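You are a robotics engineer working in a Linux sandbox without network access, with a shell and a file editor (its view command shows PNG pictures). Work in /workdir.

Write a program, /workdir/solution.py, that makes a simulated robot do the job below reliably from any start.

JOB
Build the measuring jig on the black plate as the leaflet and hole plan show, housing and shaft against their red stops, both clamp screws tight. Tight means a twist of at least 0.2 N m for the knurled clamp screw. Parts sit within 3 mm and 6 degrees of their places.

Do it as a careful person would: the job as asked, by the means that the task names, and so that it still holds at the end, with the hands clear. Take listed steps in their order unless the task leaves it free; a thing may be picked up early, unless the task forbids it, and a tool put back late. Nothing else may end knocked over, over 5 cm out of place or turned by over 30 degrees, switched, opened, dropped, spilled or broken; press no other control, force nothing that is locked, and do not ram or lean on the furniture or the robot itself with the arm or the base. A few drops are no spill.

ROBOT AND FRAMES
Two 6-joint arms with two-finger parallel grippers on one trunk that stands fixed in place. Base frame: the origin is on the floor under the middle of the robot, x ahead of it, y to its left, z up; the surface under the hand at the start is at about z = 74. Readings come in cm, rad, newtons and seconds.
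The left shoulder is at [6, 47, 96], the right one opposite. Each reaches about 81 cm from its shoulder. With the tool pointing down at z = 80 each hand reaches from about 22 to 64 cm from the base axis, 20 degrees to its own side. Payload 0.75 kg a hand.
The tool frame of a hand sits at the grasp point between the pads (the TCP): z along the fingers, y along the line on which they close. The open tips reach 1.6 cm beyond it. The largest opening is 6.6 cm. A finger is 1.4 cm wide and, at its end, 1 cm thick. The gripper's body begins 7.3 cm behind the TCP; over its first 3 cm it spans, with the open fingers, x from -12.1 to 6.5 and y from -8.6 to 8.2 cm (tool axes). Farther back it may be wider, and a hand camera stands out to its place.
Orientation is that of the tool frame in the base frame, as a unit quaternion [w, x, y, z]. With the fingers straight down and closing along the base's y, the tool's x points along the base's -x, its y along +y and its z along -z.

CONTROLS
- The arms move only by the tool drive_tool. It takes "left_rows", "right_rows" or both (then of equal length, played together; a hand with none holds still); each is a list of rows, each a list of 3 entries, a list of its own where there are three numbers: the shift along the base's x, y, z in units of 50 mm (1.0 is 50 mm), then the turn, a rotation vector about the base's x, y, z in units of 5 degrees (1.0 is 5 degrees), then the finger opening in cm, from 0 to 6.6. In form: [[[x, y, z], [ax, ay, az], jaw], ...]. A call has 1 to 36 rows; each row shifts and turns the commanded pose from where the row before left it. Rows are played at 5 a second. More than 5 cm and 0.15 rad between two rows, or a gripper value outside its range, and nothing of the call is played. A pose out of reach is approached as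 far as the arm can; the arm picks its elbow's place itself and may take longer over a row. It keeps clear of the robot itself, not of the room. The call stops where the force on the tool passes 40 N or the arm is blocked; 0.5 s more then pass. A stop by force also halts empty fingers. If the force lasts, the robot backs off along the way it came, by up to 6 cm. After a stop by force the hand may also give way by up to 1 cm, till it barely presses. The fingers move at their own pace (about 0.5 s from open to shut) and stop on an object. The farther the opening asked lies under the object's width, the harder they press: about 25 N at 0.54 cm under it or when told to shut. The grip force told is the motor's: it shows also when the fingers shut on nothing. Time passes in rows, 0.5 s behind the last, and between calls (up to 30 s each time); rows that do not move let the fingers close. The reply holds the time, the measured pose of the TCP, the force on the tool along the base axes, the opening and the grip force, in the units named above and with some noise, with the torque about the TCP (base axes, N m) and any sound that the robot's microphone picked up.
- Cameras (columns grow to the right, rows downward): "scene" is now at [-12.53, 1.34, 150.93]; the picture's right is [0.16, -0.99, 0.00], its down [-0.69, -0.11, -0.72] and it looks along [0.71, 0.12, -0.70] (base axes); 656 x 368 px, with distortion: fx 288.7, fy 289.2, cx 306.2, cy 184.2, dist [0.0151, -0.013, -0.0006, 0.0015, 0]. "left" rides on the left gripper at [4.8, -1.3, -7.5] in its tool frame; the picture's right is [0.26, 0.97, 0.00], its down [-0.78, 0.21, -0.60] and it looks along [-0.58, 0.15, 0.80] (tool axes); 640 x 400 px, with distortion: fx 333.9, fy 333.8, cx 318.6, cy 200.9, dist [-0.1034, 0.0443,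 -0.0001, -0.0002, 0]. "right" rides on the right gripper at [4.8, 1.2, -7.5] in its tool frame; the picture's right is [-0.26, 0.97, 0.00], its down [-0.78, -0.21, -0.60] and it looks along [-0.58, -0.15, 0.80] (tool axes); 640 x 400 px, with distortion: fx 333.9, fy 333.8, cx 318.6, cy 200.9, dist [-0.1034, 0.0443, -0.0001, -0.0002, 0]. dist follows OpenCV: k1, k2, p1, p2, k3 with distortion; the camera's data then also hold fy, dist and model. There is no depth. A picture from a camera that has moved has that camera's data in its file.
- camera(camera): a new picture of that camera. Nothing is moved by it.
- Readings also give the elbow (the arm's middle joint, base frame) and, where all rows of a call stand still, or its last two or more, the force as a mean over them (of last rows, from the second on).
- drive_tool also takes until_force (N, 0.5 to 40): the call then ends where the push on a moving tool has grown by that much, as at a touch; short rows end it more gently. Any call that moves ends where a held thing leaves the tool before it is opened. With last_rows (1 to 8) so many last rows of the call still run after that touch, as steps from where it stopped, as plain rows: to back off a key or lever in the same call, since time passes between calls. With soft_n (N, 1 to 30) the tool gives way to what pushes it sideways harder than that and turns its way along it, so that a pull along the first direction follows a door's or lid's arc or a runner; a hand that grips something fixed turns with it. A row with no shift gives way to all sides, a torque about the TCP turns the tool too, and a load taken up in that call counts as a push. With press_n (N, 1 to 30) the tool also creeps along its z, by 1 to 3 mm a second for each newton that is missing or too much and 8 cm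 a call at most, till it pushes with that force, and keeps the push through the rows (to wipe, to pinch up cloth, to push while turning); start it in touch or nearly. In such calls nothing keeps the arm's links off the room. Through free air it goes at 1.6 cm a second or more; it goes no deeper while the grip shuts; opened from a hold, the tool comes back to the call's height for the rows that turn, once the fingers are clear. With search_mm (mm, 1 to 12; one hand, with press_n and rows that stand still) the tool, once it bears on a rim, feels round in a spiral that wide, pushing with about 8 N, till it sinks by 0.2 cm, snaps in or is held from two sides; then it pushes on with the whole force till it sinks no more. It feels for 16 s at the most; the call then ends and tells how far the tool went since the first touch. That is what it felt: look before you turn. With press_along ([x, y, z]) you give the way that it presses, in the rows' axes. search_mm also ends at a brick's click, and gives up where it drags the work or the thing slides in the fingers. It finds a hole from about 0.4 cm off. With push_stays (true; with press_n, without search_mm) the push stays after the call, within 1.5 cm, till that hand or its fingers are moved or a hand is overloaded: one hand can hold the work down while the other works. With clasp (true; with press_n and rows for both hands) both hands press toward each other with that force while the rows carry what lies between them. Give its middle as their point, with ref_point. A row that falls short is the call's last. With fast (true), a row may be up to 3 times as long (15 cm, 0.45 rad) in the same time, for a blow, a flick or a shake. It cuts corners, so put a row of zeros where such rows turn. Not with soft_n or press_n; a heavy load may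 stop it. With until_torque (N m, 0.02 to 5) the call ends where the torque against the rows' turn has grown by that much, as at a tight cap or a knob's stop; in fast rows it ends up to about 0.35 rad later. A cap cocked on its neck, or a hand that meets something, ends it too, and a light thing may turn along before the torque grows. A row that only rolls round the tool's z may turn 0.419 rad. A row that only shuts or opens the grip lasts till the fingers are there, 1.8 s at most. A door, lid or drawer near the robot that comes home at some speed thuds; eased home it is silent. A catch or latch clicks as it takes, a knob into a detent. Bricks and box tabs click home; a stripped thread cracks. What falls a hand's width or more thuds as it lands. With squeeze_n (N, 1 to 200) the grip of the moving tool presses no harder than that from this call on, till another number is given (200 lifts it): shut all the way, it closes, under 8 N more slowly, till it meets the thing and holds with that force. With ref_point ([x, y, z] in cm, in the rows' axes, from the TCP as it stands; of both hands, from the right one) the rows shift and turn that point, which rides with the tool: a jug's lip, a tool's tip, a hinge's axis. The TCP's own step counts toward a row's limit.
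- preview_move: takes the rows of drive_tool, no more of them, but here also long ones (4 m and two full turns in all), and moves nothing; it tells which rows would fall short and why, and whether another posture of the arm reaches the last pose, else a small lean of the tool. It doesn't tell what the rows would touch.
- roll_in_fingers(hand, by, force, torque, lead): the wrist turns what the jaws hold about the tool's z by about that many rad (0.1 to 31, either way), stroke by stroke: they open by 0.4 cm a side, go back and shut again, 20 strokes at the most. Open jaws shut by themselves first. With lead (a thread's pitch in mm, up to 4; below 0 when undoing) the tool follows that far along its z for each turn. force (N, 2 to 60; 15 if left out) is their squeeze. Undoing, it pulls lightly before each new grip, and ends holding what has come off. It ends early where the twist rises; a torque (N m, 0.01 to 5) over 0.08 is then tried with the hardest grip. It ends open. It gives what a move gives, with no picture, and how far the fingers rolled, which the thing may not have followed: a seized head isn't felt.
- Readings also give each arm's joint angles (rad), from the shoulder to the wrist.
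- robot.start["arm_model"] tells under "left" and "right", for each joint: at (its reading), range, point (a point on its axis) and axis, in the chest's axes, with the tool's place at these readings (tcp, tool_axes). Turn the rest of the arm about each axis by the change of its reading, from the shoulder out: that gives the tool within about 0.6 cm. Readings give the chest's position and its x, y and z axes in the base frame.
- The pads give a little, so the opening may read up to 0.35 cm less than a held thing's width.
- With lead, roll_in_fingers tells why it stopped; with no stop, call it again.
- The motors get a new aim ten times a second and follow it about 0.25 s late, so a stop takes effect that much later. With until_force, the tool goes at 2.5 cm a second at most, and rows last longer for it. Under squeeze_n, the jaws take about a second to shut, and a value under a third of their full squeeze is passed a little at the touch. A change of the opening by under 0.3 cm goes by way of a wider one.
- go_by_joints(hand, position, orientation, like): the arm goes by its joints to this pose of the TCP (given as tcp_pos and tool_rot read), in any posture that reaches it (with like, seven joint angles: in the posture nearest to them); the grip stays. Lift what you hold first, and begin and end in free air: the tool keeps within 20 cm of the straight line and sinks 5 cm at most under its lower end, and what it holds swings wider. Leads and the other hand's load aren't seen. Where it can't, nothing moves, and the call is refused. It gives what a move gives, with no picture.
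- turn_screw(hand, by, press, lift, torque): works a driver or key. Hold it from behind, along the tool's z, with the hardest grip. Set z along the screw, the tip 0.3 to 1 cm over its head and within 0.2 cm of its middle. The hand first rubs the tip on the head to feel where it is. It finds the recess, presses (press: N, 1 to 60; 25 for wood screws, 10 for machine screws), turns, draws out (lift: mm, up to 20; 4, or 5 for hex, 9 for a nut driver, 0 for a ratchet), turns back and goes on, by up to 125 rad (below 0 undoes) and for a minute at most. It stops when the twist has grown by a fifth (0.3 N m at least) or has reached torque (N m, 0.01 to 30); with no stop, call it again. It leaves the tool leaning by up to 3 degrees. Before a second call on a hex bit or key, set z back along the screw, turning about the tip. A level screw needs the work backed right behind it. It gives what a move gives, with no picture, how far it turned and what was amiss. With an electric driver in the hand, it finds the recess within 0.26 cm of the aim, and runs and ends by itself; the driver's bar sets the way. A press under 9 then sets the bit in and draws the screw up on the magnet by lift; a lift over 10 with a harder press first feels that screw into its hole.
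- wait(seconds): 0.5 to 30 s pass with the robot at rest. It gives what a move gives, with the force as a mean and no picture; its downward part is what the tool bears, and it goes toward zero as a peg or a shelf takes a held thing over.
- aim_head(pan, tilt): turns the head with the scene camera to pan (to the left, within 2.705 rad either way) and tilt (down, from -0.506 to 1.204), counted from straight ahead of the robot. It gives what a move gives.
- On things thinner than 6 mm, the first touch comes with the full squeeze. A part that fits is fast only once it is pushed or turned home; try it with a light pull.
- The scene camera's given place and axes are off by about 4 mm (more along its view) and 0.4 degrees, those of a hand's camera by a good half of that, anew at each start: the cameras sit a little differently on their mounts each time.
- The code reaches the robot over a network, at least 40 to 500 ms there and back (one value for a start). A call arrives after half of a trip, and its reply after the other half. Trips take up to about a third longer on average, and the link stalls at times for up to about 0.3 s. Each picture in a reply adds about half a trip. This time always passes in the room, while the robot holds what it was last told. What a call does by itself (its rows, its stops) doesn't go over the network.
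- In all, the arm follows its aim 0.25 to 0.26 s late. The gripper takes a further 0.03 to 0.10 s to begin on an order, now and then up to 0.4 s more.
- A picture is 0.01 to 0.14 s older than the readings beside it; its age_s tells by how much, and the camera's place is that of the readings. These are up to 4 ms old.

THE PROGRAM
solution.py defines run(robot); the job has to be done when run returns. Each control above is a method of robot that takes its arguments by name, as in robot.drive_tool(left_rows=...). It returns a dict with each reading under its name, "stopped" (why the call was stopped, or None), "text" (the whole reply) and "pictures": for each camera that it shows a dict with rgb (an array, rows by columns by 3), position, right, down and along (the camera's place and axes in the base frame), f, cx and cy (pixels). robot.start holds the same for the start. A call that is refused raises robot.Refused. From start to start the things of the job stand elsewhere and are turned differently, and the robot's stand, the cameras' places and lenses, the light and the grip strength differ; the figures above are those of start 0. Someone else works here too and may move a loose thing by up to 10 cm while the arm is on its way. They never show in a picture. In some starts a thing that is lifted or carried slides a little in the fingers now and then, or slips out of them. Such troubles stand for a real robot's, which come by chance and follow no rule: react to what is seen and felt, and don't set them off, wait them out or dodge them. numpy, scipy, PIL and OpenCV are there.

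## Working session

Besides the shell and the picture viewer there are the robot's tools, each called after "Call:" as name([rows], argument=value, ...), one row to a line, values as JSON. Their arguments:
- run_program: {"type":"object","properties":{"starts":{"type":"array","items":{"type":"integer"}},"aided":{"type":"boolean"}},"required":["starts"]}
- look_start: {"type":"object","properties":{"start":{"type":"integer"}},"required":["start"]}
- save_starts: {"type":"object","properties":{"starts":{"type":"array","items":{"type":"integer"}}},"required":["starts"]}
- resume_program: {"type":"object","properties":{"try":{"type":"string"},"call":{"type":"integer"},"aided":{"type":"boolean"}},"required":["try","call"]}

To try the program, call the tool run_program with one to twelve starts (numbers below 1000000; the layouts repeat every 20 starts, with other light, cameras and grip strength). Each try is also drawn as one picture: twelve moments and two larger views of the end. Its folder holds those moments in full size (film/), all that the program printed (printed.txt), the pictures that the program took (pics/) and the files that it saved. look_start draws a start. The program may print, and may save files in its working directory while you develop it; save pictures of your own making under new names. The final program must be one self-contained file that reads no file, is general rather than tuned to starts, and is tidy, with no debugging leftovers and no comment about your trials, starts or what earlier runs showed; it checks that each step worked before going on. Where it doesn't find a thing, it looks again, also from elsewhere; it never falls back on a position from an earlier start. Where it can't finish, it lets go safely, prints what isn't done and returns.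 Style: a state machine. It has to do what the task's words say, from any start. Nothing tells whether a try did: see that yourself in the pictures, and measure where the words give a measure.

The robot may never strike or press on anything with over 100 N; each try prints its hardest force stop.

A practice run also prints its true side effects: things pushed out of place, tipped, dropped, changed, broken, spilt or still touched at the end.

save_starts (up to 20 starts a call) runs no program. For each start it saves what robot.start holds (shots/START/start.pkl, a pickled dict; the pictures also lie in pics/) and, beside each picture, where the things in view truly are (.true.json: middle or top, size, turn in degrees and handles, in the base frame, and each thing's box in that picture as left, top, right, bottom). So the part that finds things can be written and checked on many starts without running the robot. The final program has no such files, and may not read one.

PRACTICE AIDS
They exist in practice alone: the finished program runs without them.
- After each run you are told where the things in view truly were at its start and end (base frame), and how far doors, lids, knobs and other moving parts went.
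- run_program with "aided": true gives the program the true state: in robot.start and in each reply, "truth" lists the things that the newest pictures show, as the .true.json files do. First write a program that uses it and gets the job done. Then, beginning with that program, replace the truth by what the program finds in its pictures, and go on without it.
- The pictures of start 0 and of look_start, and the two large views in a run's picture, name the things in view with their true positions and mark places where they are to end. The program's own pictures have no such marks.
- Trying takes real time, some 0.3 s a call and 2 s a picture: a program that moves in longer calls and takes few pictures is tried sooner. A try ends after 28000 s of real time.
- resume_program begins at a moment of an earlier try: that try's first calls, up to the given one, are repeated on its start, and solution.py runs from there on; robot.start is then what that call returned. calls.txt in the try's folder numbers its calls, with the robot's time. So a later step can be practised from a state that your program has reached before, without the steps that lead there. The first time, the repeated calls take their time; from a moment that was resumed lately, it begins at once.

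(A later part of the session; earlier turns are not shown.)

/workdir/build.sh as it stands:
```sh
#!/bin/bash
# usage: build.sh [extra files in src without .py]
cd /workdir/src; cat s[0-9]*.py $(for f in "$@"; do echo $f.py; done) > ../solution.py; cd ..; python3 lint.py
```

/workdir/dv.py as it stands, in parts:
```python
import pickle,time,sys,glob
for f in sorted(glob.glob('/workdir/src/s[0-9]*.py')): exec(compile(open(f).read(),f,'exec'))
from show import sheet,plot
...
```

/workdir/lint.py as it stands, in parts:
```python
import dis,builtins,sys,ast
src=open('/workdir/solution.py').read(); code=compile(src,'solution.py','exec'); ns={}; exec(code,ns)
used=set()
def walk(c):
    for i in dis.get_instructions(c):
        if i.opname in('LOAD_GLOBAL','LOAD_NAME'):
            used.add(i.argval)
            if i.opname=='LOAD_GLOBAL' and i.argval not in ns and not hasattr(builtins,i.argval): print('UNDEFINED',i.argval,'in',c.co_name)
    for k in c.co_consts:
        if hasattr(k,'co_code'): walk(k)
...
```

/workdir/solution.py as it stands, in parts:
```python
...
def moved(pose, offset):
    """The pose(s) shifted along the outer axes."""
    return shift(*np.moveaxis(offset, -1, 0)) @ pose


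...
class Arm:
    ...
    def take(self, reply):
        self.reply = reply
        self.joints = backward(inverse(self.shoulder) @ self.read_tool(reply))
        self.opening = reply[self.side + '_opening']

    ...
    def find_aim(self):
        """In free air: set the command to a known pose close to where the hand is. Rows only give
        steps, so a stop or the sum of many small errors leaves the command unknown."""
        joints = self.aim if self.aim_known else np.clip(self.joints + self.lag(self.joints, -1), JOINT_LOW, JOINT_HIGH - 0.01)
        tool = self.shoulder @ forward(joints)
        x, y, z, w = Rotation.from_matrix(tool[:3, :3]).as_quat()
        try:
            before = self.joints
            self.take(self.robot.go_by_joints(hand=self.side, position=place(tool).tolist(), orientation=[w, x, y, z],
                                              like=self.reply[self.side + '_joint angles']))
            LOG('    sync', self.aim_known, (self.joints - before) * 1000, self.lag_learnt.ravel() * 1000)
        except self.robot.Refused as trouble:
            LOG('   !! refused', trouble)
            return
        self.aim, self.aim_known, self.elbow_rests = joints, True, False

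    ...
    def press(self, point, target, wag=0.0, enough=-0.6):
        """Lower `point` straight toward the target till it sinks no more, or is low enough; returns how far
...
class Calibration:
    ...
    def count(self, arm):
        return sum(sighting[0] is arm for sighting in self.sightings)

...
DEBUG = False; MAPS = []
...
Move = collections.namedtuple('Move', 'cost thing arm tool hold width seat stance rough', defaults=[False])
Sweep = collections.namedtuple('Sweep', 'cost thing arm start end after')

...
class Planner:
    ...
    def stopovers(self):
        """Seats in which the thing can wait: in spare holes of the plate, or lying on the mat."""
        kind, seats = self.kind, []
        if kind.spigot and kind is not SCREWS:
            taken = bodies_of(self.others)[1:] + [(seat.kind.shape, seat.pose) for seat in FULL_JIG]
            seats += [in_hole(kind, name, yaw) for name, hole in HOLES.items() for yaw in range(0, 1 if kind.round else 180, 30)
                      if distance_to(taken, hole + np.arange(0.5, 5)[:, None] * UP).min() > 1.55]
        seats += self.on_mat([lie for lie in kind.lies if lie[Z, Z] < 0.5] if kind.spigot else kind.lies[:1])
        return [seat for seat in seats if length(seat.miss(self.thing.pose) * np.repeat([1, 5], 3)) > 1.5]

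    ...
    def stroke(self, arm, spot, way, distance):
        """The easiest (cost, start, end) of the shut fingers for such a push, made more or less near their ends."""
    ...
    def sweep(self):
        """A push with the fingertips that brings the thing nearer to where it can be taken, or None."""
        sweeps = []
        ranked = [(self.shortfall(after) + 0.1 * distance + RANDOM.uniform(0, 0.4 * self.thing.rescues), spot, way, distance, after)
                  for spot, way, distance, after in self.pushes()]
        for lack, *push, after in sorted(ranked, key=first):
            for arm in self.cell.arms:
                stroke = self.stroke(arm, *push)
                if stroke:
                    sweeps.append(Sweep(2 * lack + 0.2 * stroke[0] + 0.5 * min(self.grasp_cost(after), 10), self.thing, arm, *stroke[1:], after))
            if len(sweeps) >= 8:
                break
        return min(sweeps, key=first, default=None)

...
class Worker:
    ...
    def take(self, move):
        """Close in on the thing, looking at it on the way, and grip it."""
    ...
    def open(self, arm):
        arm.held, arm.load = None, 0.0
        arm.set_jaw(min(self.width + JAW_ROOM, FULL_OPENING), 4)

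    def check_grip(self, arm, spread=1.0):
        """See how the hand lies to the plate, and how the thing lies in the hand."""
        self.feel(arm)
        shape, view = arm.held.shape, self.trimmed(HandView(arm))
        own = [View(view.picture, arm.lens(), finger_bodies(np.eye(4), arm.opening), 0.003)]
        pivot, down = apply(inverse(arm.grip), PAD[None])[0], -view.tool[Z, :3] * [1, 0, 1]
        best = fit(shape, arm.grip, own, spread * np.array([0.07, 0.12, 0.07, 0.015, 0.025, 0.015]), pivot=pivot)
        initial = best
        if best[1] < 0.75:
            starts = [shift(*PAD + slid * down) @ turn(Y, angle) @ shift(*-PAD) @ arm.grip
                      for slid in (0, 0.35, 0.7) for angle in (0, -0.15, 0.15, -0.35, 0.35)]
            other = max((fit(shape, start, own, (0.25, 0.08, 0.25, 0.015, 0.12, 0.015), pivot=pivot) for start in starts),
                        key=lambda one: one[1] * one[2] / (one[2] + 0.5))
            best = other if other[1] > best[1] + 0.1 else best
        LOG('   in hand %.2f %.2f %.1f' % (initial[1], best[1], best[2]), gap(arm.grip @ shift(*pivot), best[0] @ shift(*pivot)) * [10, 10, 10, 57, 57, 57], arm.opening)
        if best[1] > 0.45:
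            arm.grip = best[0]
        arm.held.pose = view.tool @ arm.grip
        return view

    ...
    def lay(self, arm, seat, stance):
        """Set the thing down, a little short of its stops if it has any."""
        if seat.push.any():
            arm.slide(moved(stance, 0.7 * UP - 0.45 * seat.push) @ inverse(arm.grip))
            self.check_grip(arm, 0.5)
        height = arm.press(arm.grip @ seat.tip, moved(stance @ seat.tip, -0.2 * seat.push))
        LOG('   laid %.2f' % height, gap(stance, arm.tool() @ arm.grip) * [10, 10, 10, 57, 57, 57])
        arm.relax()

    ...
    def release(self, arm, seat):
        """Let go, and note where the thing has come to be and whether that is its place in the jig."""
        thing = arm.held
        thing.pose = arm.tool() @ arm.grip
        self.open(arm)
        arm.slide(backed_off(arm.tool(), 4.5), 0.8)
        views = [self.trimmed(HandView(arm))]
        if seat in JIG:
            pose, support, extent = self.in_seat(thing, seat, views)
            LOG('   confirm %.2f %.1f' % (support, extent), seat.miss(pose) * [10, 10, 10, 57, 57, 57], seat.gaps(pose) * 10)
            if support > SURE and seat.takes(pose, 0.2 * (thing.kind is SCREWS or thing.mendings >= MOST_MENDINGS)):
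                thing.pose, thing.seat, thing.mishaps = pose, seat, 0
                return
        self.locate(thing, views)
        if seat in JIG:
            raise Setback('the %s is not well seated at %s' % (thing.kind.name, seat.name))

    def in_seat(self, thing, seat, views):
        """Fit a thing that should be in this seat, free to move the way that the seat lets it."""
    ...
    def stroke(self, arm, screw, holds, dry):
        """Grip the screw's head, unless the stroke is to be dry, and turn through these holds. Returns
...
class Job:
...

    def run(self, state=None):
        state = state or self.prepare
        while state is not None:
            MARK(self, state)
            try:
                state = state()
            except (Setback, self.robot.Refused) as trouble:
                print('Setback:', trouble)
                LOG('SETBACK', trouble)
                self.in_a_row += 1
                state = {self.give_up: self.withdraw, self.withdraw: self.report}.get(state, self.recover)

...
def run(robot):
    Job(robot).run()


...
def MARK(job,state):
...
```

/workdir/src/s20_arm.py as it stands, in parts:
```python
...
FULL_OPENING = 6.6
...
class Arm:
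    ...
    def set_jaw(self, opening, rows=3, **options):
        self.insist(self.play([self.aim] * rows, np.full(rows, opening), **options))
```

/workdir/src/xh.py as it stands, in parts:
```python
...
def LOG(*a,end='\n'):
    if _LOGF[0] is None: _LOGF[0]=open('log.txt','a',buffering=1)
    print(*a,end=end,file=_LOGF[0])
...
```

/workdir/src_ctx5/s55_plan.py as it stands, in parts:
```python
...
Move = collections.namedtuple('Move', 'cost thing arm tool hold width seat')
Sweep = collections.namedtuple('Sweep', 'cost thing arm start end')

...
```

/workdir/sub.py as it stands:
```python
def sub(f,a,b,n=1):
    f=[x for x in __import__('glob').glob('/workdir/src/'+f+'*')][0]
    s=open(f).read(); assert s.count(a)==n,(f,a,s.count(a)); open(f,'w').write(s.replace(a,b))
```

```bash
cd /workdir && cat src/s50_cell.py src/s42_kinds.py
```

```text
# ---------------------------------------------------------------------------------------------
# The robot among the things: safe ways and good places to look from
# ---------------------------------------------------------------------------------------------

TABLE_HEIGHT = 74.0
SKY, STRETCHED = 9.0, 0.75
PARKED = np.array([0.0, -0.15, 2.1, 0.0, 1.19, 0.0])


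def headings():
    """Orientations of the tool to look with, for an arm that reaches out along x."""
    angles = np.vstack([grid([0], [0], np.arange(0, 360, 40)),
                        grid([0, -50, 50, -100, 100], [22, 42], np.arange(0, 360, 40))]) * DEG
    return turn(Z, angles[:, 0]) @ turn(Y, -angles[:, 1]) @ FINGERS_DOWN @ turn(Z, angles[:, 2] + angles[:, 0])


HEADINGS = headings()


def within_limits(joints, margin=0.0):
    return ((joints >= JOINT_LOW + margin) & (joints <= JOINT_HIGH - margin)).all(-1)


def joint_path(arm, stations):
    """Readings from one station to the next, a row apart; slower toward the end."""
    path = []
    for start, end in zip(stations[:-1], stations[1:]):
        probe = arm.tool(np.linspace(start, end, 6))
        steps = gap(probe[:-1], probe[1:])
        count = max(length(steps[:, :3]).sum() / 3.8, length(steps[:, 3:]).sum() / 0.125, np.abs(end - start).max() / 0.15)
        path += list(np.linspace(start, end, int(count) + 2)[1:])
    before = path[-2] if len(path) > 1 else stations[0]
    return np.array(path[:-1] + [0.3 * before + 0.7 * path[-1], path[-1]])


class Cell:
    """Only one arm is out at a time; the other is parked over its own side of the table."""

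    def __init__(self, robot):
        self.robot = robot
        self.arms = [Arm(robot, side) for side in ('left', 'right')]
        for arm in self.arms:
            arm.base = shift(z=TABLE - TABLE_HEIGHT)
        self.calibration, self.working = None, None
        self.sheets, self.things, self.views = [], [], []
        self.mat, self.seen_mat, self.lost = None, PLATE.corners[:, :2], None
        self.failures = []

    @contextlib.contextmanager
    def trying(self, tool):
        """A setback in this block leaves the pose of the tool among the failures."""
        self.failures.append(tool)
        yield
        self.failures.pop()

    def regret(self, tools):
        """A cost for poses of the tool like those in which steps have failed."""
        counts = np.zeros(len(tools), int)
        for failed in self.failures:
            counts += np.abs((tools - failed) * [5, 5, 5, 1]).max((1, 2)) < 1
        return np.array([0, 4, 12, np.inf])[np.minimum(counts, 3)]

    def bodies(self, but=None):
        return bodies_of(thing for thing in self.things if thing is not but)

    def walls(self, arm):
        """What stands higher than the work."""
        base = self.arms[0].base
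        bodies = [(SHEET, pose) for pose in self.sheets] + [(DECK, base)] + [(TURRET, base @ one.shoulder) for one in self.arms]
        return bodies + [(PARKED_ARM, base @ one.shoulder) for one in self.arms if one is not arm]

    def outline(self, arm):
        """Points of the hand and of what it holds, and the room that they need."""
        points, needs = hand_points(arm.opening)
        if arm.held is None:
            return points, needs
        skin = apply(arm.grip, arm.held.shape.skin[::3])
        return np.vstack([points, skin]), np.r_[needs, np.full(len(skin), 0.1)]

    def rise(self, arm):
        """Lift the hand above the work: straight up, or else from the shoulder."""
        missing = SKY - apply(arm.tool(), self.outline(arm)[0])[:, Z].min()
        if missing > 1.0:
            path = arm.line(shift(z=missing) @ arm.tool(), 1.5)
            if not within_limits(path, -0.08).all():
                path = np.linspace(arm.joints, arm.joints - [0, missing / 40, 0, 0, 0, 0], len(path) + 1)[1:]
            arm.insist(arm.follow(path, learn=False) or not arm.reply['stopped'])

    def travel(self, arm, goal):
        """Go to these readings through the free air above the work. With the elbow stretched, the
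        friction in the joints can read as a great force; the way is then taken up again."""
        if self.working not in (None, arm):
            self.park(self.working)
        self.working = arm
        for _ in range(4):
            self.rise(arm)
            arm.find_aim()
            arrived = arm.follow(self.free_way(arm, goal))
            if arrived or arm.joints[ELBOW] > STRETCHED or not arm.held:
                break
        arm.insist(arrived)

    def free_way(self, arm, goal):
        points, needs = self.outline(arm)
        ends = np.array([arm.joints, goal])
        raised, folded = ends - [0, 0.17, 0, 0, 0, 0], ends.copy()
        folded[:, 1:3] = PARKED[1:3] - [0.1, 0.2]
        ways = []
        for vias in ([], raised[:1], raised[1:], raised, folded[:1], folded[1:], folded):
            path = joint_path(arm, [ends[0], *vias, goal])
            room = clearance(arm.tool(np.vstack([ends[0], path])), points, needs + 1.5, self.walls(arm), SKY - 2.5)
            ways.append((min(room.min() - min(room[0], room[-1], 0) + 0.4, 0), -len(ways), path))
            if ways[-1][0] == 0:
                break
        shortfall, _, path = max(ways, key=lambda way: way[:2])
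        if shortfall < -1.2:
            raise Setback('no free way for the %s arm' % arm.side)
        return path

    def park(self, arm):
        self.working = arm
        arm.trim = np.zeros(6)
        self.travel(arm, PARKED)
        self.working = None

    def draw_back(self):
        """From the start poses: fold each arm toward its own shoulder first, then swing it out."""
        for arm in self.arms:
            arm.find_aim()
            arm.follow(joint_path(arm, [arm.joints, np.r_[arm.joints[0], PARKED[1:]] - [0, 0.05, 0.1, 0, 0, 0]]), learn=False)
        for arm in self.arms:
            self.park(arm)

    def head_view(self, base):
        picture = self.robot.camera(camera='scene')['pictures']['scene']
        return View(picture, base @ camera_pose(picture))

    def find_work(self):
        """Find the plate, the sheets and the mat with the head camera, make the plate the world, and
        calibrate both arms on it."""
        for pan, tilt in ((0, 0.8), (0.3, 0.72), (-0.3, 0.72), (0, 0.6), (0, 0.95)):
            self.robot.aim_head(pan=pan, tilt=tilt)
            view = self.head_view(np.eye(4))
            plate = find_plate(view, TABLE_HEIGHT)
            sheets = [] if plate is None else find_sheets(view, plate)
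            if len(sheets) == 2:
                break
        else:
            raise Setback('the plate and its sheets do not show')
        self.calibration, self.views = Calibration(self.arms, inverse(plate)), []
        for arm in self.arms:
            self.sheets = [arm.base @ sheet for sheet in sheets]
            self.calibrate(arm)
        view.pose = arm.base @ view.pose
        self.sheets, self.mat = [arm.base @ sheet for sheet in sheets], mat_outline(bare_mat([view]), self.seen_mat)

    def viewpoints(self, arm, targets, distance, margin=0.0):
        """Readings from which the hand's camera looks down at one of the targets from about that far."""
        away = targets - place(arm.foot(arm.base, arm.errors))
        tools = (turn(Z, np.arctan2(away[:, Y], away[:, X]))[:, None] @ HEADINGS).reshape(-1, 4, 4)
        cameras = tools @ arm.lens()
        along = cameras[:, :3, Z]
        tools[:, :3, 3] = np.repeat(targets, len(HEADINGS), 0) - distance * along - place(cameras)
        points, needs = (values[::4] for values in hand_points(FULL_OPENING))
        lowest = tools[:, Z, 3] + (tools[:, Z, :3] @ points.T).min(1)
        tools[:, :3, 3] += along * (np.maximum(SKY + margin - lowest, 0) / np.minimum(along[:, Z], -0.1))[:, None]
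        joints = arm.joints_for(tools)
        good = within_limits(joints, 0.1) & (along[:, Z] < -0.55)
        good[good] = clearance(tools[good], points, needs + 2 + margin, self.walls(arm), -np.inf) > 0
        return joints[good]

    def sights(self, arm, tools, spots, opening=FULL_OPENING):
        """For each pose of the tool and each spot: how well the spot shows, and the direction to it."""
        local = apply(inverse(tools), spots)
        camera = Camera(self.robot.start['pictures'][arm.side], arm.lens())
        seen = camera.inside(camera.pixels(local), 25)
        seen[seen] = ~hidden(finger_bodies(np.eye(4), opening), place(camera.pose), local[seen], 0.3)
        sight = spots - place(tools @ camera.pose)[:, None]
        return seen * np.minimum((22 / length(sight)) ** 2, 1.5) * ramp(-unit(sight)[..., Z], 0.35, 0.65), unit(sight)

    def look_from(self, arm, joints):
        self.travel(arm, joints)
        arm.set_jaw(FULL_OPENING, 1 if arm.opening > FULL_OPENING - 0.3 else 4)
        return HandView(arm)

    def sight_plate(self, view):
        """Add the view to the calibration if it shows the plate's rings."""
        settled = self.calibration.count(view.arm) >= 3
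        guess = view.pose if settled else guess_from_lattice(view)
        found = None if guess is None else pose_from_rings(view, guess, PLAIN_HOLES, (1.0, 0.05), 8)
        if found is not None:
            self.calibration.add(view.arm, *found[:2])
            for one in self.views + [view]:
                one.update()

    def calibrate(self, arm, wanted=5):
        """Look at the plate from postures that differ as much as they can."""
        taken = []
        while self.calibration.count(arm) < wanted:
            if len(taken) == 3 * wanted:
                raise Setback('the %s camera does not find the holes of the plate' % arm.side)
            rough = self.calibration.count(arm) < 2
            joints = self.viewpoints(arm, grid([-2, 2], [-4, 0, 4], [0]), 25 if rough else 20, 6 if rough else 1)
            quality = self.sights(arm, arm.tool(joints), PLAIN_HOLES)[0].sum(1)
            merit = np.minimum(quality / quality.max(), 1.0 if rough else 0.65) * 6 - 0.25 * length(joints - arm.joints)
            if taken:
                merit += np.minimum(length((joints[:, None] - taken) * [2, 2, 2, 1.5, 1.5, 0.7]).min(1), 2.0)
            taken.append(joints[merit.argmax()])
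            view = self.look_from(arm, taken[-1])
            self.sight_plate(view)
            self.views.append(view)

    def plan_views(self, spots, count, interest=1.0, seen=1.0, arms=None, distance=27.0):
        """The (arm, readings) that add most to what the views so far, where `seen`, show of these spots."""
        targets = spots[np.unique((spots / 10).round(), axis=0, return_index=True)[1]] if len(spots) > 20 else spots.mean(0)[None]
        targets = targets + RANDOM.normal(size=targets.shape) * [1, 1, 0]
        choices = [(arm, self.viewpoints(arm, targets, distance)) for arm in arms or self.arms]
        choices = [(arm, joints[::len(joints) // 500 + 1]) for arm, joints in choices if len(joints)]
        if not choices:
            raise Setback('there is no place to look from')
        weights, ways = map(np.concatenate, zip(*[self.sights(arm, arm.tool(joints), spots) for arm, joints in choices]))
        choices = [(arm, one) for arm, joints in choices for one in joints]
        ease = np.array([(1.0 if self.working in (None, arm) else 0.8) / (1 + 0.03 * np.abs(one[3:] - PARKED[3:]).sum())
                         for arm, one in choices])
        known = np.tile(0.08 * np.eye(3), (len(spots), 1, 1))

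        def learn(weight, way):
            known[:] += weight[:, None, None] * (np.eye(3) - way[:, :, None] * way[:, None, :])

        for view in self.views:
            weight, way = self.sights(view.arm, view.tool[None], spots)
            learn(weight[0] * seen, way[0])
        chosen = []
        for _ in range(count):
            doubt = np.linalg.inv(known)
            gains = np.log1p(weights * (np.trace(doubt, 0, 1, 2) - np.einsum('csi,sij,csj->cs', ways, doubt, ways, optimize=True)))
            best = ((gains * interest).sum(1) * ease).argmax()
            learn(weights[best], ways[best])
            chosen.append(choices[best])
        return sorted(chosen, key=lambda choice: (choice[0] is not self.working, choice[0].side, abs(choice[1][0])))

    def open_mat(self, step):
        """Points over the mat, a little beyond its seen edges, that lie before the sheets and in reach."""
        spots = grid(np.arange(-40, 50, step), np.arange(-80, 80, step), [TABLE + 1])
        good = within(self.mat, spots, -1)
        good &= np.min([length(spots - place(arm.base @ arm.shoulder)) for arm in self.arms], 0) < 78
        for sheet in self.sheets:
            local = apply(inverse(sheet), spots)
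            good &= (local[:, X] < -1) | ((np.abs(local[:, Y]) > 22) & (local[:, X] < 4))
        return spots[good]

    def glance(self, spots):
        """How much each spot calls for a closer look, judged by the head camera."""
        if self.working:
            self.park(self.working)
        view = self.head_view(self.arms[0].base)
        clues = Clues(view, self.mat, self.walls(None), 1.0)
        for shape, pose in self.bodies():
            clues.explain(shape, pose, 'grey')
        around = (spots[:, None] + grid(*[np.linspace(-2, 2, 9)] * 2, [0])).reshape(-1, 3)
        weight, bare = clues.weigh(around, 'mat')[0], seen_as(view, table_cover(view))(around)
        clear = weight * (hidden(self.bodies(), place(view.pose), around, 1.0) == 0) > 0
        strange = ((bare < 0.5) * clear).reshape(len(spots), -1).sum(1)
        return 0.02 + 0.25 * (1 - clear.reshape(len(spots), -1).mean(1)) + np.interp(strange, [0, 4, 50, 81], [0, 1, 1, 0.3])

    def forget(self, thing):
        """The thing has to be found anew; most likely it is near where it was."""
        self.things.remove(thing)
        self.lost = thing

    def lacking(self, kinds):
        return [kind for kind in kinds if sum(thing.kind is kind for thing in self.things) < kind.count]

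    def search(self, kinds, near=None, rounds=6):
        """Look until all things of these kinds are known: first around a place, if one is given, then
        everywhere, and again from other sides where something shows that isn't recognised."""
        doubts = []
        for attempt in range(rounds):
            spots, centre, reach = self.open_mat(3.5), np.zeros(2), np.array([45.0, 75.0])
            if near is not None and attempt < 2:
                spots, centre, reach = spots[length(spots[:, :2] - near[:2]) < 13], near[:2], 18.0
                interest, count = 1 / (1 + (length(spots[:, :2] - centre) / 7) ** 2), 2
            else:
                interest, count = self.glance(spots), 3 if self.things else 10
            doubtful = np.any([length(spots[:, :2] - doubt) < 3 for doubt in doubts[:3]] + [np.zeros(len(spots), bool)], 0)
            plan = self.plan_views(spots, count, interest + 2 * doubtful, 1 - 0.8 * doubtful, distance=24 if doubts else 27)
            self.views += [self.look_from(arm, joints) for arm, joints in plan]
            if not self.things:
                bare = bare_mat(self.views)
                self.sheets = [settle_sheet(sheet, bare) for sheet in self.sheets]
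            self.seen_mat = mat_outline(bare_mat(self.views), self.seen_mat)
            clues = [Clues(view, self.seen_mat, self.walls(view.arm)) for view in self.views]
            found, doubts = find_things(clues, self.things, centre, reach)
            self.things += found
            LOG('search', attempt, len(self.views), [kind.name for kind in self.lacking(kinds)], np.array(doubts[:4]).round().tolist())
            if not self.lacking(kinds):
                return
        raise Setback('not found: ' + ', '.join(kind.name for kind in self.lacking(kinds)))


# ---------------------------------------------------------------------------------------------
# The kinds of things, the ways to hold them, and their places in the jig
# ---------------------------------------------------------------------------------------------

UPRIGHT, ON_SIDE, ON_FACE, UPSIDE_DOWN = np.eye(4), turn(Y, 90 * DEG), turn(X, 90 * DEG), turn(Y, np.pi)
FINGERS_DOWN = turn(Y, np.pi)
ROUND, HALF_TURNS = turn(Z, np.arange(0, 360, 15) * DEG), turn(Z, [0, np.pi])
RANDOM = np.random.default_rng(1)
PAD = np.array([0.25, 0.0, 1.0])
JAW_ROOM = 1.2
STOP_LEAN = 0.06
SCREW_STANDING, SCREW_NEARLY_DOWN, SCREW_SEATED, THREAD_PITCH = 4.8, 4.3, 4.1, 0.125
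LEANS = np.union1d(np.linspace(-135, 135, 25), [-39.5, 39.5])
TOPPLING = shift(z=-SCREW_STANDING) @ ROUND[::3] @ turn(Y, 0.15) @ shift(z=SCREW_STANDING)
STEEP, ANY_LEAN = LEANS[np.abs(LEANS) < 50], np.union1d(LEANS, np.linspace(-168.75, 180, 32))


def grips(x, z, width, cost=0.0, spins=(0,), leans=LEANS, shorts=(0, 0.35, 0.62)):
    """The (tool pose, width, cost) of ways to take a thing by this point of it. The fingers close
    along its y, turned by a spin; they lean away from its z, and hold it more or less near their ends."""
    return [(shift(x, 0, z) @ turn(Z, spin * DEG) @ turn(Y, lean * DEG) @ FINGERS_DOWN @ shift(*-PAD) @ shift(z=-short),
             width, cost + risk)
            for spin in spins for lean in leans for short, risk in zip(shorts, (0, 0.4, 1.2))]


class Kind:
    """`lies` are the ways in which it comes to rest, `twins` the poses in which it looks the same.
    Its `stances` are the twins and, at a cost, poses `askew` from which it rights itself."""

    def __init__(self, name, shape, colour, count, lies, twins, holds=(), spigot=0.0, mass=0.03, askew=()):
        self.name, self.shape, self.colour, self.count = name, shape, colour, count
        self.lies, self.twins, self.spigot, self.mass = lies, np.array(twins), spigot, mass
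        self.round, self.loose = len(twins) > 2, len(holds) > 0
        self.stances = np.vstack([self.twins] + [self.twins @ pose for pose in askew])
        self.stance_costs = np.where(np.arange(len(self.stances)) < len(twins), 0.0, 2.5)
        points = RANDOM.uniform(shape.corners.min(0) - 1.3, shape.corners.max(0) + 1.3, (12000, 3))
        depth = -shape.distance(points)
        self.filling = points[(depth > 0.05) & (depth < 0.4)][:90]
        self.halo = points[(depth < -0.3) & (depth > -1.0)][:90]
        self.feet = shape.skin[RANDOM.permutation(len(shape.skin))[:70]]
        holds = [hold for hold in holds if shape.distance(apply(hold[0], hand_points(hold[1] + 0.1)[0])).min() > 0]
        self.holds, self.widths, self.hold_costs = (np.array([hold[k] for hold in holds]) for k in range(3))

    def levelled(self, pose):
        """The same pose; for a round thing, turned about its axis till its y is level."""
        return pose @ turn(Z, np.arctan2(pose[Z, Y], pose[Z, X])) if self.round else pose

    def nearest_twin(self, pose, other):
        """Of the poses that look like this one, the one that is turned most like the other."""
        poses = pose @ self.twins
        best = poses[np.einsum('tij,ij->t', poses[:, :3, :3], other[:3, :3]).argmax()]
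        rest = inverse(best) @ other
        return best @ turn(Z, np.arctan2(rest[Y, X] - rest[X, Y], rest[X, X] + rest[Y, Y])) if self.round else best


class Thing:
    """`seat` is the place in the jig that it has been put in, if any; `tight` is for screws."""

    def __init__(self, kind, pose):
        self.kind, self.shape, self.pose = kind, kind.shape, pose
        self.seat, self.tight = None, False
        self.mishaps, self.mendings, self.rescues = 0, 0, 0

    def middle(self):
        return apply(self.pose, self.shape.centre[None])[0]

    def threaded(self):
        return self.kind is SCREWS and self.seat is not None and self.pose[Z, 3] < SCREW_STANDING - 0.15


PIN_RACKS = Kind('pin rack', PIN_RACK, 'grey', 1, [UPRIGHT], HALF_TURNS)
SCREW_RACKS = Kind('screw rack', SCREW_RACK, 'grey', 1, [UPRIGHT], HALF_TURNS)
CRADLES = Kind('cradle', CRADLE, 'grey', 1, [UPRIGHT], HALF_TURNS)
RESTS = Kind('rest post', REST, 'blue', 3, [UPRIGHT, ON_SIDE, UPSIDE_DOWN], ROUND, grips(0, 1.2, 1.8, leans=ANY_LEAN), 1.2)
STOPS = Kind('stop pin', STOP, 'red', 4, [UPRIGHT, ON_SIDE], ROUND, grips(0, 2.0, 1.2) + grips(0, 3.3, 1.2, 0.4), 1.2)
HEELS = Kind('heel post', HEEL, 'green', 2, [UPRIGHT, ON_SIDE], ROUND, grips(0, 1.6, 1.6) + grips(0, 2.4, 1.6, 0.3), 1.2)
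BALLS = Kind('reference ball', BALL, 'grey', 1, [UPRIGHT, ON_SIDE], ROUND,
             grips(0, 1.05, 1.8, leans=LEANS[np.abs(LEANS) > 30]) + grips(0, 1.05, 1.8, 1.5, leans=STEEP), 1.2)
VEES = Kind('vee block', VEE, 'grey', 2, [UPRIGHT, ON_SIDE, ON_FACE, UPSIDE_DOWN], HALF_TURNS,
            grips(0, 1.2, 1.4, 0, [0], ANY_LEAN) + grips(0, 1.5, 2.8, 0.2, [90], ANY_LEAN) + grips(0, 2.2, 2.8, 0.4, [90]), 1.2, 0.07)
SHAFTS = Kind('shaft', SHAFT, 'yellow', 1, [ON_SIDE], np.vstack([ROUND, UPSIDE_DOWN @ ROUND]),
              grips(0, 0, 2.4, leans=90 + STEEP), mass=0.23)
HOUSINGS = Kind('housing', HOUSING, 'grey', 1, [UPRIGHT], [UPRIGHT],
                grips(0, 2.45, 3.5, 0, range(0, 360, 15), STEEP, [0]), mass=0.26)
STRAPS = Kind('strap', STRAP, 'yellow', 2, [UPRIGHT, ON_FACE], [UPRIGHT, shift(z=1) @ turn(X, np.pi)],
              sum((grips(x, 0.97, 1.8, cost, [0, 180], STEEP, [0, 0.2]) for x, cost in ((2, 0), (3.1, 0.5), (0, 0.7), (-2.2, 1.5))), []),
              mass=0.08, askew=shift(z=0.5) @ turn(X, [-0.1, 0.1]) @ shift(z=-0.5))
SCREWS = Kind('clamp screw', SCREW, 'grey', 2, [turn(Y, 81 * DEG), UPSIDE_DOWN], ROUND, grips(0, 1.5, 2.6, leans=ANY_LEAN), 3.7, 0.07)
LOOKALIKES = [(PIN_RACKS,), (HOUSINGS, CRADLES, SCREW_RACKS), (STOPS,), (RESTS,), (HEELS,), (SHAFTS, STRAPS),
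              (HOUSINGS, CRADLES, SCREW_RACKS), (BALLS, SCREWS, VEES)]
ALL_KINDS = list(dict.fromkeys(sum(LOOKALIKES, ())))


class Seat:
    """A pose for a thing. Its point `tip` leads the way; it enters a hole (or takes a pin) by `depth`. The
    thing comes down from `hover` above that, and in the end it is pushed along `push` against the `stops`."""

    def __init__(self, kind, pose, name, tip, depth=0.0, hover=1.2, push=(0, 0, 0), stops=()):
        self.kind, self.pose, self.name, self.stops = kind, pose, name, stops
        self.tip, self.depth, self.hover, self.push = shift(*tip), depth, hover, np.array(push, float)

    def miss(self, pose):
        """The step from this seat to a thing's pose."""
        return gap(self.kind.nearest_twin(self.pose, pose), pose)

    def gaps(self, pose):
        """How far a thing in this pose stays from each stop; below 0 it leans on the stop."""
        stops = np.reshape([HOLES[hole] + 2.8 * UP for hole in self.stops], (-1, 3))
        return self.kind.shape.distance(apply(inverse(pose), stops)) - 0.6

    def takes(self, pose, slack=0.0):
        """Whether a thing in this pose sits well enough, and against the stops."""
        miss = self.miss(pose)
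        return length(miss[:3]) < 0.22 + slack and length(miss[3:]) < 4 * DEG + slack / 2 and (self.gaps(pose) < 0.06 + slack / 2).all()

    def is_near(self, pose):
        """Whether a thing in this pose only needs a shove."""
        return len(self.stops) > 0 and (np.abs(self.miss(pose)) < [0.7, 0.7, 0.2, 0.06, 0.06, 0.14]).all()

    def bears(self, other):
        """Whether the thing in the other seat rests or leans on the thing in this one."""
        return JIG.index(other) > JIG.index(self) and any(
            one.kind.shape.distance(apply(inverse(one.pose) @ two.pose, two.kind.shape.skin)).min() < 0.2
            for one, two in ((self, other), (other, self)))


def in_hole(kind, hole, yaw=0.0):
    return Seat(kind, shift(*HOLES[hole]) @ turn(Z, yaw * DEG), hole, (0, 0, -kind.spigot), kind.spigot)


def on_heel(hole, yaw):
    return Seat(STRAPS, shift(*HOLES[hole]) @ shift(z=3.2) @ turn(Z, yaw * DEG), hole, (3, 0, 0), 0.6)


def on_thread(hole):
    """A screw that stands on the mouth of its thread."""
    return Seat(SCREWS, shift(*HOLES[hole]) @ shift(z=SCREW_STANDING), hole, (0, 0, -SCREW_STANDING), 4.2)


# The hole plan, in the order of the leaflet's steps.
JIG = ([in_hole(RESTS, hole) for hole in ('B3', 'B5', 'C4')]
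       + [in_hole(STOPS, hole) for hole in ('A3', 'A5', 'A9', 'C2')]
       + [in_hole(HEELS, hole) for hole in ('B7', 'E4')]
       + [in_hole(BALLS, 'E1'), in_hole(VEES, 'B9', 90), in_hole(VEES, 'D9', 90),
          Seat(SHAFTS, shift(0.37, -12, 3.0) @ ON_SIDE, 'the vees', (0, 0, 0), 0.0, 2.7, (1, 0, 0), ['A9']),
          Seat(HOUSINGS, shift(3.0, 4.3, 2.0) @ turn(Z, -90 * DEG), 'the rests', (0, 0, 0), 0.0, 3.0, (1, 1, 0), ['A3', 'A5', 'C2']),
          on_heel('B6', -90), on_heel('D4', 180), on_thread('B6'), on_thread('D4')])
```

```bash
cd /workdir && cat > /tmp/ed.py <<'EOF'
from sub import sub
sub('s60','''        arm.held, arm.load = None, 0.0
        arm.set_jaw(min(self.width + room, FULL_OPENING), 4)
''','''        """Ease the fingers off the thing, let it settle, and open them."""
        arm.held, arm.load = None, 0.0
        arm.set_jaw(min(self.width + 0.3, FULL_OPENING), 3)
        arm.set_jaw(min(self.width + room, FULL_OPENING), 4)
''')
sub('s70','''            except (Setback, self.robot.Refused) as trouble:
                print('Setback:', trouble)
                LOG('SETBACK', trouble)
                self.in_a_row += 1
                state = {self.give_up: self.withdraw, self.withdraw: self.report}.get(state, self.recover)
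''','''            except Exception as trouble:
                print('Setback:', trouble)
                LOG('SETBACK', trouble, '' if isinstance(trouble, Setback) else traceback.format_exc())
                self.in_a_row += 1
                state = {self.give_up: self.withdraw, self.withdraw: self.report, self.report: None}.get(state, self.recover)
''')
EOF
python3 /tmp/ed.py; grep -n "prior=" src/*.py *.py | cut -c1-150; cat tp.py | head -30; grep -n "set_jaw" src/s[0-9]*.py | cut -c1-160; cat src/s30_view.py | head -60
```

```text
src/s35_fit.py:98:def fit(shape, pose, views, spread, bodies=(), reaches=(0.3, 0.2, 0.12, 0.07, 0.05), prior=None, pivot=None):
src/x_common.py:53:    V.append(look(a,'at')); P3,sc,ln=fit(shape,P2,V,spread,prior=P); H=inverse(a.tool())@P3
solution.py:877:def fit(shape, pose, views, spread, bodies=(), reaches=(0.3, 0.2, 0.12, 0.07, 0.05), prior=None, pivot=None):
from fx import *
import dv
G['LOG']=lambda *a,**k:None
Cell.failures=[]
def load(k):
    runs=sorted(glob.glob('/workdir/runs/01[6-9]_start*/st/start')+glob.glob('/workdir/runs/0[2-9]*_start*/st/start'))
    runs=[r.split('/')[3] for r in runs if int(r.split('/')[3].split('start')[1])%20==k]
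    if runs:
        c=state(runs[0],min(int(n[:-4]) for n in os.listdir('/workdir/runs/%s/st'%runs[0]) if n[0]!='s')).cell
        c.things=[(lambda n:(n))(Thing(t.kind,t.pose)) for t in c.things]; return c
    c=thaw(glob.glob('/workdir/runs/01[23]_start%d/cell.pkl'%k)[0]); c.sheets,T=pickle.load(open('/workdir/things%d.pkl'%k,'rb')); K={k.name:k for k in ALL_KINDS}
    c.things=[Thing(K[n],p) for n,p in T]; c.seen_mat=mat_outline(bare_mat(c.views),c.seen_mat); return c
tl=lambda T:'%3.0f%s'%(np.arccos(min(1,-T[2,2]))/DEG,'c' if T[2,0]<0 else 'd')
nm=lambda K:K.name.split()[0 if K not in(SCREWS,BALLS) else 1][:5]
def step(c,F,seat,m,quiet=False):
    th=m.thing
    if isinstance(m,Sweep):
        print(' SWEEP',nm(th.kind),th.middle().round(1),m.arm.side[0],tl(m.start),(place(m.end)-place(m.start)).round(1)[:2],'%.1f'%Planner(c,th).grasp_cost(m.after),end=';'); th.pose=m.after; th.rescues+=1; return
    if m.rough: print(" HAUL",th.middle().round(1),"w%.1f"%m.width,end="")
    if not quiet and (m.cost>3.5 or m.seat is not seat): print(' %s>%s %s %.1f%s%s;'%(nm(th.kind),m.seat.name[-4:],m.arm.side[0],m.cost,tl(m.tool),tl(m.stance@m.hold)),end='')
    th.pose=m.seat.pose; th.seat=seat if m.seat is seat else None
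if __name__=='__main__':
  for k in map(int,sys.argv[1].split(',')):
    c=load(k); F=Foreman(c); t=time.process_time(); print('==',k,centre(k)[:2]); n=0
    while F.open_seats() and n<40:
        seat=F.open_seats()[0]; m=F.early_move(); n+=1
        if m: print(' early',end='')
        m=m or F.next_move(seat)
        if m is None:
            C=[th for th in F.loose() if th.kind is seat.kind]; print(' NO ROUTE',seat.kind.name,seat.name,[th.middle().round(1) for th in C],end='')
src/s20_arm.py:247:    def set_jaw(self, opening, rows=3, **options):
src/s50_cell.py:185:        arm.set_jaw(FULL_OPENING, 1 if arm.opening > FULL_OPENING - 0.3 else 4)
src/s60_work.py:31:            arm.set_jaw(opening)
src/s60_work.py:105:            arm.set_jaw(0.0, 5)
src/s60_work.py:139:        arm.set_jaw(min(self.width + 0.3, FULL_OPENING), 3)
src/s60_work.py:140:        arm.set_jaw(min(self.width + room, FULL_OPENING), 4)
src/s60_work.py:341:            arm.set_jaw(0.0, 5)
src/s60_work.py:347:        arm.set_jaw(SCREWS.widths[0] + JAW_ROOM, 3)


# ---------------------------------------------------------------------------------------------
# Pictures, and the plate's ringed holes as the measure for all cameras
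# ---------------------------------------------------------------------------------------------

PITCH = 3.0
HOLES = {row + str(column + 1): np.array([(2 - r) * PITCH, (4 - column) * PITCH, 0.0])
         for r, row in enumerate('ABCDE') for column in range(9)}
THREADED = ('B6', 'D4')
PLAIN_HOLES = np.array([at for name, at in HOLES.items() if name not in THREADED])
RING_STEP = 0.04


def sample(image, pixels):
    """The image's values at these (..., 2) sub-pixel places."""
    flat = pixels.reshape(-1, 2).astype(np.float32)
    padded = np.pad(flat, ((0, -len(flat) % 512 + 512), (0, 0))).reshape(-1, 512, 2)
    values = cv2.remap(image, padded, None, cv2.INTER_LINEAR, borderMode=cv2.BORDER_REPLICATE)
    return values.reshape((-1,) + image.shape[2:])[:len(flat)].reshape(pixels.shape[:-1] + image.shape[2:])


def peak_offset(before, at, after):
    """Where the parabola through three samples peaks, counted from the middle one."""
    return np.clip((before - after) / np.minimum(2 * (before - 2 * at + after), -1e-9), -0.5, 0.5)


class Camera:
    """A lens at a pose in the world."""

    def __init__(self, picture, pose):
        self.pose = pose
        self.size = np.array(picture['rgb'].shape[1::-1])
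        self.focal = np.array([picture['f'], picture.get('fy', picture['f'])])
        self.centre = np.array([picture['cx'], picture['cy']])
        self.distortion = np.array(picture.get('dist', np.zeros(5)))

    def pixels(self, points, pose=None):
        pose = self.pose if pose is None else pose
        local = inverse(pose)[:3].astype(points.dtype)
        local = local[:, :3] @ points.reshape(-1, 3).T + local[:, 3:]
        x, y = np.clip(local[:2] / np.maximum(local[2], 1e-3), -4, 4)
        (k1, k2, p1, p2, k3), (fx, fy), (cx, cy) = self.distortion.tolist(), self.focal.tolist(), self.centre.tolist()
        square = np.minimum(x * x + y * y, 2.5)
        scale = 1 + square * (k1 + square * (k2 + square * k3)) + 2 * (p2 * x + p1 * y)
        pixels = np.array([(x * scale + p2 * square) * fx + cx, (y * scale + p1 * square) * fy + cy])
        return pixels.T.reshape(points.shape[:-1] + (2,))

    def inside(self, pixels, margin=2):
        (width, height), x, y = self.size - 1 - margin, pixels[..., 0], pixels[..., 1]
        return (x >= margin) & (x <= width) & (y >= margin) & (y <= height)

    def rays(self, pixels):
        matrix = np.array([[self.focal[0], 0, self.centre[0]], [0, self.focal[1], self.centre[1]], [0, 0, 1]])
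        flat = cv2.undistortPoints(np.array(pixels, float).reshape(-1, 1, 2), matrix, self.distortion)[:, 0]
        return unit(np.c_[flat, np.ones(len(flat))]) @ self.pose[:3, :3].T

    def on_level(self, pixels, height):
        """Where the rays through these pixels come down to this height."""
        rays = self.rays(pixels)
```

```bash
cd /workdir && cat > /tmp/ed.py <<'EOF'
from sub import sub
sub('s35','0.07, 0.05), prior=None, pivot=None):','0.07, 0.05), pivot=None):')
sub('s35','''within `spread` (3 cm, 3 rad; outer axes) of the
    prior at the shape's pivot. Returns''','''within `spread` (3 cm, 3 rad; outer axes) of where the
    shape's pivot is. Returns''')
sub('s35','prior = (pose if prior is None else prior) @ middle','prior = pose @ middle')
EOF
python3 /tmp/ed.py
cat > final.py <<'EOF'
# builds the final solution.py from src/s*.py, without the development hooks
import glob,re,subprocess
text=''.join(open(f).read() for f in sorted(glob.glob('/workdir/src/s[0-9]*.py')))
def rep(a,b,n=1):
    global text
    assert text.count(a)==n,(a,text.count(a)); text=text.replace(a,b)
text=re.sub(r"\n *else:\n *LOG\(.*\)(?=\n)","",text)
text=''.join(l for l in text.splitlines(True) if not re.match(r"\s*(LOG\(|MARK\(|DEBUG |def LOG)",l))
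rep("            before = self.joints\n            self.take(self.robot.go_by_joints","            self.take(self.robot.go_by_joints")
rep("except self.robot.Refused as trouble:","except self.robot.Refused:")
rep("        initial = best\n","")
rep("        height = arm.press(arm.grip @ seat.tip, moved(stance","        arm.press(arm.grip @ seat.tip, moved(stance")
rep("FULL_JIG","JIG",2)
rep("    def run(self, state=None):\n        state = state or self.prepare\n","    def run(self):\n        state = self.prepare\n")
rep("'cost thing arm start end after'","'cost thing arm start end'")
rep("*stroke[1:], after))","*stroke[1:]))")
rep("            pose, support, extent = self.in_seat(thing, seat, views)\n","            pose, support, _ = self.in_seat(thing, seat, views)\n")
open('/workdir/solution.py','w').write(text)
subprocess.run('python3 lint.py x',shell=True,cwd='/workdir')
EOF
./build.sh xh xs && export OPENBLAS_NUM_THREADS=1 && (timeout 250 python3 -u smoke.py 1 2>&1 | tail -5); python3 final.py; wc solution.py; awk 'length>140' solution.py | wc -l; awk 'length>130' solution.py | wc -l; python3 -m pyflakes solution.py 2>&1 | head
```

```text
UNDEFINED EXP in run
The jig is built.
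905 5634
peak MB 153
unused ['ELBOW_CRANK', 'READ_JOINTS', 'run'] ['attempt', 'cover', 'improve', 'goal', 'taken', 'missing', 'misses', 'rank', 'rim']
  2662  16896 142028 solution.py
4
25
python3.13: No module named pyflakes
```

```bash
cd /workdir && grep -n "ELBOW_CRANK\|READ_JOINTS" *.py src/*.py | grep -v "^solution\|^old" | cut -c1-140; cat > ul.py <<'EOF'
import ast
T=ast.parse(open('/workdir/solution.py').read())
for f in ast.walk(T):
    if isinstance(f,ast.FunctionDef):
        st={n.id for n in ast.walk(f) if isinstance(n,ast.Name) and isinstance(n.ctx,ast.Store)}|{a.arg for a in f.args.args}
        ld={n.id for n in ast.walk(f) if isinstance(n,ast.Name) and isinstance(n.ctx,ast.Load)}
        u=st-ld-{'_','self'}
        if u: print(f.name,f.lineno,u)
EOF
python3 ul.py; awk 'length>130 {print NR": "$0}' solution.py; grep -n "#" solution.py | grep -v "# -----"
```

```text
src/s10_geometry.py:128:ELBOW_CRANK = 0.1974
src/s20_arm.py:8:READ_JOINTS = [0, 1, 3, 4, 5, 6]
src/x9.py:8:    def rd(): return np.array(a.reply['left_joint angles'])[READ_JOINTS]*[-1,1,1,-1,1,-1]
575:             self.edge(point, moved(mouth, along * outward + (height - 0.3 - 0.04 * min(stalls, 3)) * UP), learn=False, wag=wag * (height < 0.22))
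970:               (apply(face, frame_points(15.9, 22.0, 7)), 1 - pale), (apply(face, grid([-13.8, -9, -3], np.linspace(-19, 19, 7), [0])), 1 - mat)]
1097:             grips(0, 1.2, 1.4, 0, [0], ANY_LEAN) + grips(0, 1.5, 2.8, 0.2, [90], ANY_LEAN) + grips(0, 2.2, 2.8, 0.4, [90]), 1.2, 0.07)
1103:               sum((grips(x, 0.97, 1.8, cost, [0, 180], STEEP, [0, 0.2]) for x, cost in ((2, 0), (3.1, 0.5), (0, 0.7), (-2.2, 1.5))), []),
1105: SCREWS = Kind('clamp screw', SCREW, 'grey', 2, [turn(Y, 81 * DEG), UPSIDE_DOWN], ROUND, grips(0, 1.5, 2.6, leans=ANY_LEAN), 3.7, 0.07)
1131:         return length(miss[:3]) < 0.22 + slack and length(miss[3:]) < 4 * DEG + slack / 2 and (self.gaps(pose) < 0.06 + slack / 2).all()
1163:           Seat(HOUSINGS, shift(3.0, 4.3, 2.0) @ turn(Z, -90 * DEG), 'the rests', (0, 0, 0), 0.0, 3.0, (1, 1, 0), ['A3', 'A5', 'C2']),
1244:             self.covers['yellow'][front] *= cv2.medianBlur(np.uint8(255 * self.covers['yellow'].reshape(self.shape)), 5).ravel()[front] / 255
1347:             reaches = (0.3, 0.2, 0.12, 0.08) if stage else np.geomspace(0.3 + 0.08 * kind.shape.radius, 0.2, 4 if lean > 0.01 else 8)
1348:             pose, support, extent = fit(kind.shape, pose, views[:3 + 2 * stage], (0.4, 0.4, 0.15, lean, lean, 0.3), bodies, reaches)
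1361:     pose, support, extent = max((fit(SCREW, start, views, (0.4, 0.4, 0.15, 0.08, 0.08, 0.3), bodies, WIDE_REACHES) for start in starts),
1386:         if seat.kind in missing([SCREWS]) and not taken(place(seat.pose)[:2], [thing for thing in things if thing.kind is SCREWS]):
1654:             gains = np.log1p(weights * (np.trace(doubt, 0, 1, 2) - np.einsum('csi,sij,csj->cs', ways, doubt, ways, optimize=True)))
1824:         costs, tools = (values[self.cell.arms.index(arm), 0] for values in self.costs(seat.pose, True, hold[None], np.array([width])))
1846:         return any(distance_to([(self.kind.shape, self.thing.pose)], apply(shift(z=-0.4) @ other.pose, other.shape.skin)).min() < -0.15
1868:             for pose in shift(*spot) @ ROUND[::24 if self.kind.round and abs(lie[Z, Z]) == 1 else 2] @ shift(z=-apply(lying, shape.corners)[:, Z].min()) @ lying:
1921:                 return Move(totals.min(), self.thing, arm, tool, hold, width, seats[first], self.stance(arm, hold, width, seats[first]))
1932:                 return Move(0.0, self.thing, self.cell.arms[arm], tools[arm, hold], kind.holds[hold], kind.widths[hold], seat, None)
1959:         tools = (shift(*apply(pose, RANDOM.choice(self.kind.filling, len(lean))).T) @ turn(Z, np.arctan2(away[Y], away[X]) + heading)
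1964:         sides = np.array([[np.where(covered > depth, side * y, -9).max(1) for side in (-1, 1)] for depth in (-0.25, -0.1, 0.3, 0.55)])
2001:                 here, ahead, aside = shape.distance(apply(inverse(pose), middle + spot - 0.3 * way + 0.1 * np.array([0 * way, way, side])))
2030:         heading, lean, spin, beyond = grid([-40, -20, 0, 20, 40], np.arange(0, 62, 5), [0, 45, -45, 90, -90, 160, -160], [0.4, 1.1, 1.8]).T
2054:         ranked = [(self.shortfall(after) + 0.1 * distance + RANDOM.uniform(0, 0.4 * self.thing.rescues), spot, way, distance, after)
2060:                     sweeps.append(Sweep(2 * lack + 0.2 * stroke[0] + 0.5 * min(self.grasp_cost(after), 10), self.thing, arm, *stroke[1:]))
2620:         for thing in sum(([one] if Planner(self.cell, one).shove(one.seat) else self.foreman.resting_on(one) for one in mendable), []):
23:# Geometry
123:# Kinematics, in the frame of a shoulder. Joints: waist, upper arm from the vertical, bend of
124:# the elbow, roll of the forearm, pitch of the wrist, spin of the hand.
175:# Shapes, each a union of convex pieces
270:# Parts that go into a hole have their origin where the spigot begins, and z up.
284:# What stays where it is. The plate's origin is on its top, that of the others on the table.
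293:# The robot's own deck (base frame); the foot of an arm and a parked arm (frame of its shoulder).
298:# The finger on the tool's +y side with the gripper shut, and the rest of the hand.
352:# One arm: its calibrated model and a controller that allows for the friction in its joints
595:# Pictures, and the plate's ringed holes as the measure for all cameras
778:# Fitting shapes to the edges in pictures
908:# Colours, and the large things in the head camera's picture
1019:# The kinds of things, the ways to hold them, and their places in the jig
1157:# The hole plan, in the order of the leaflet's steps.
1168:# Finding things: colours in several views mark out space, shapes are laid into it, edges decide
1420:# The robot among the things: safe ways and good places to look from
1719:# Planning: which arm takes a thing how, and where it is set down on the way if need be
2073:# Hand work, with a look before and after each step
2447:# The job
```

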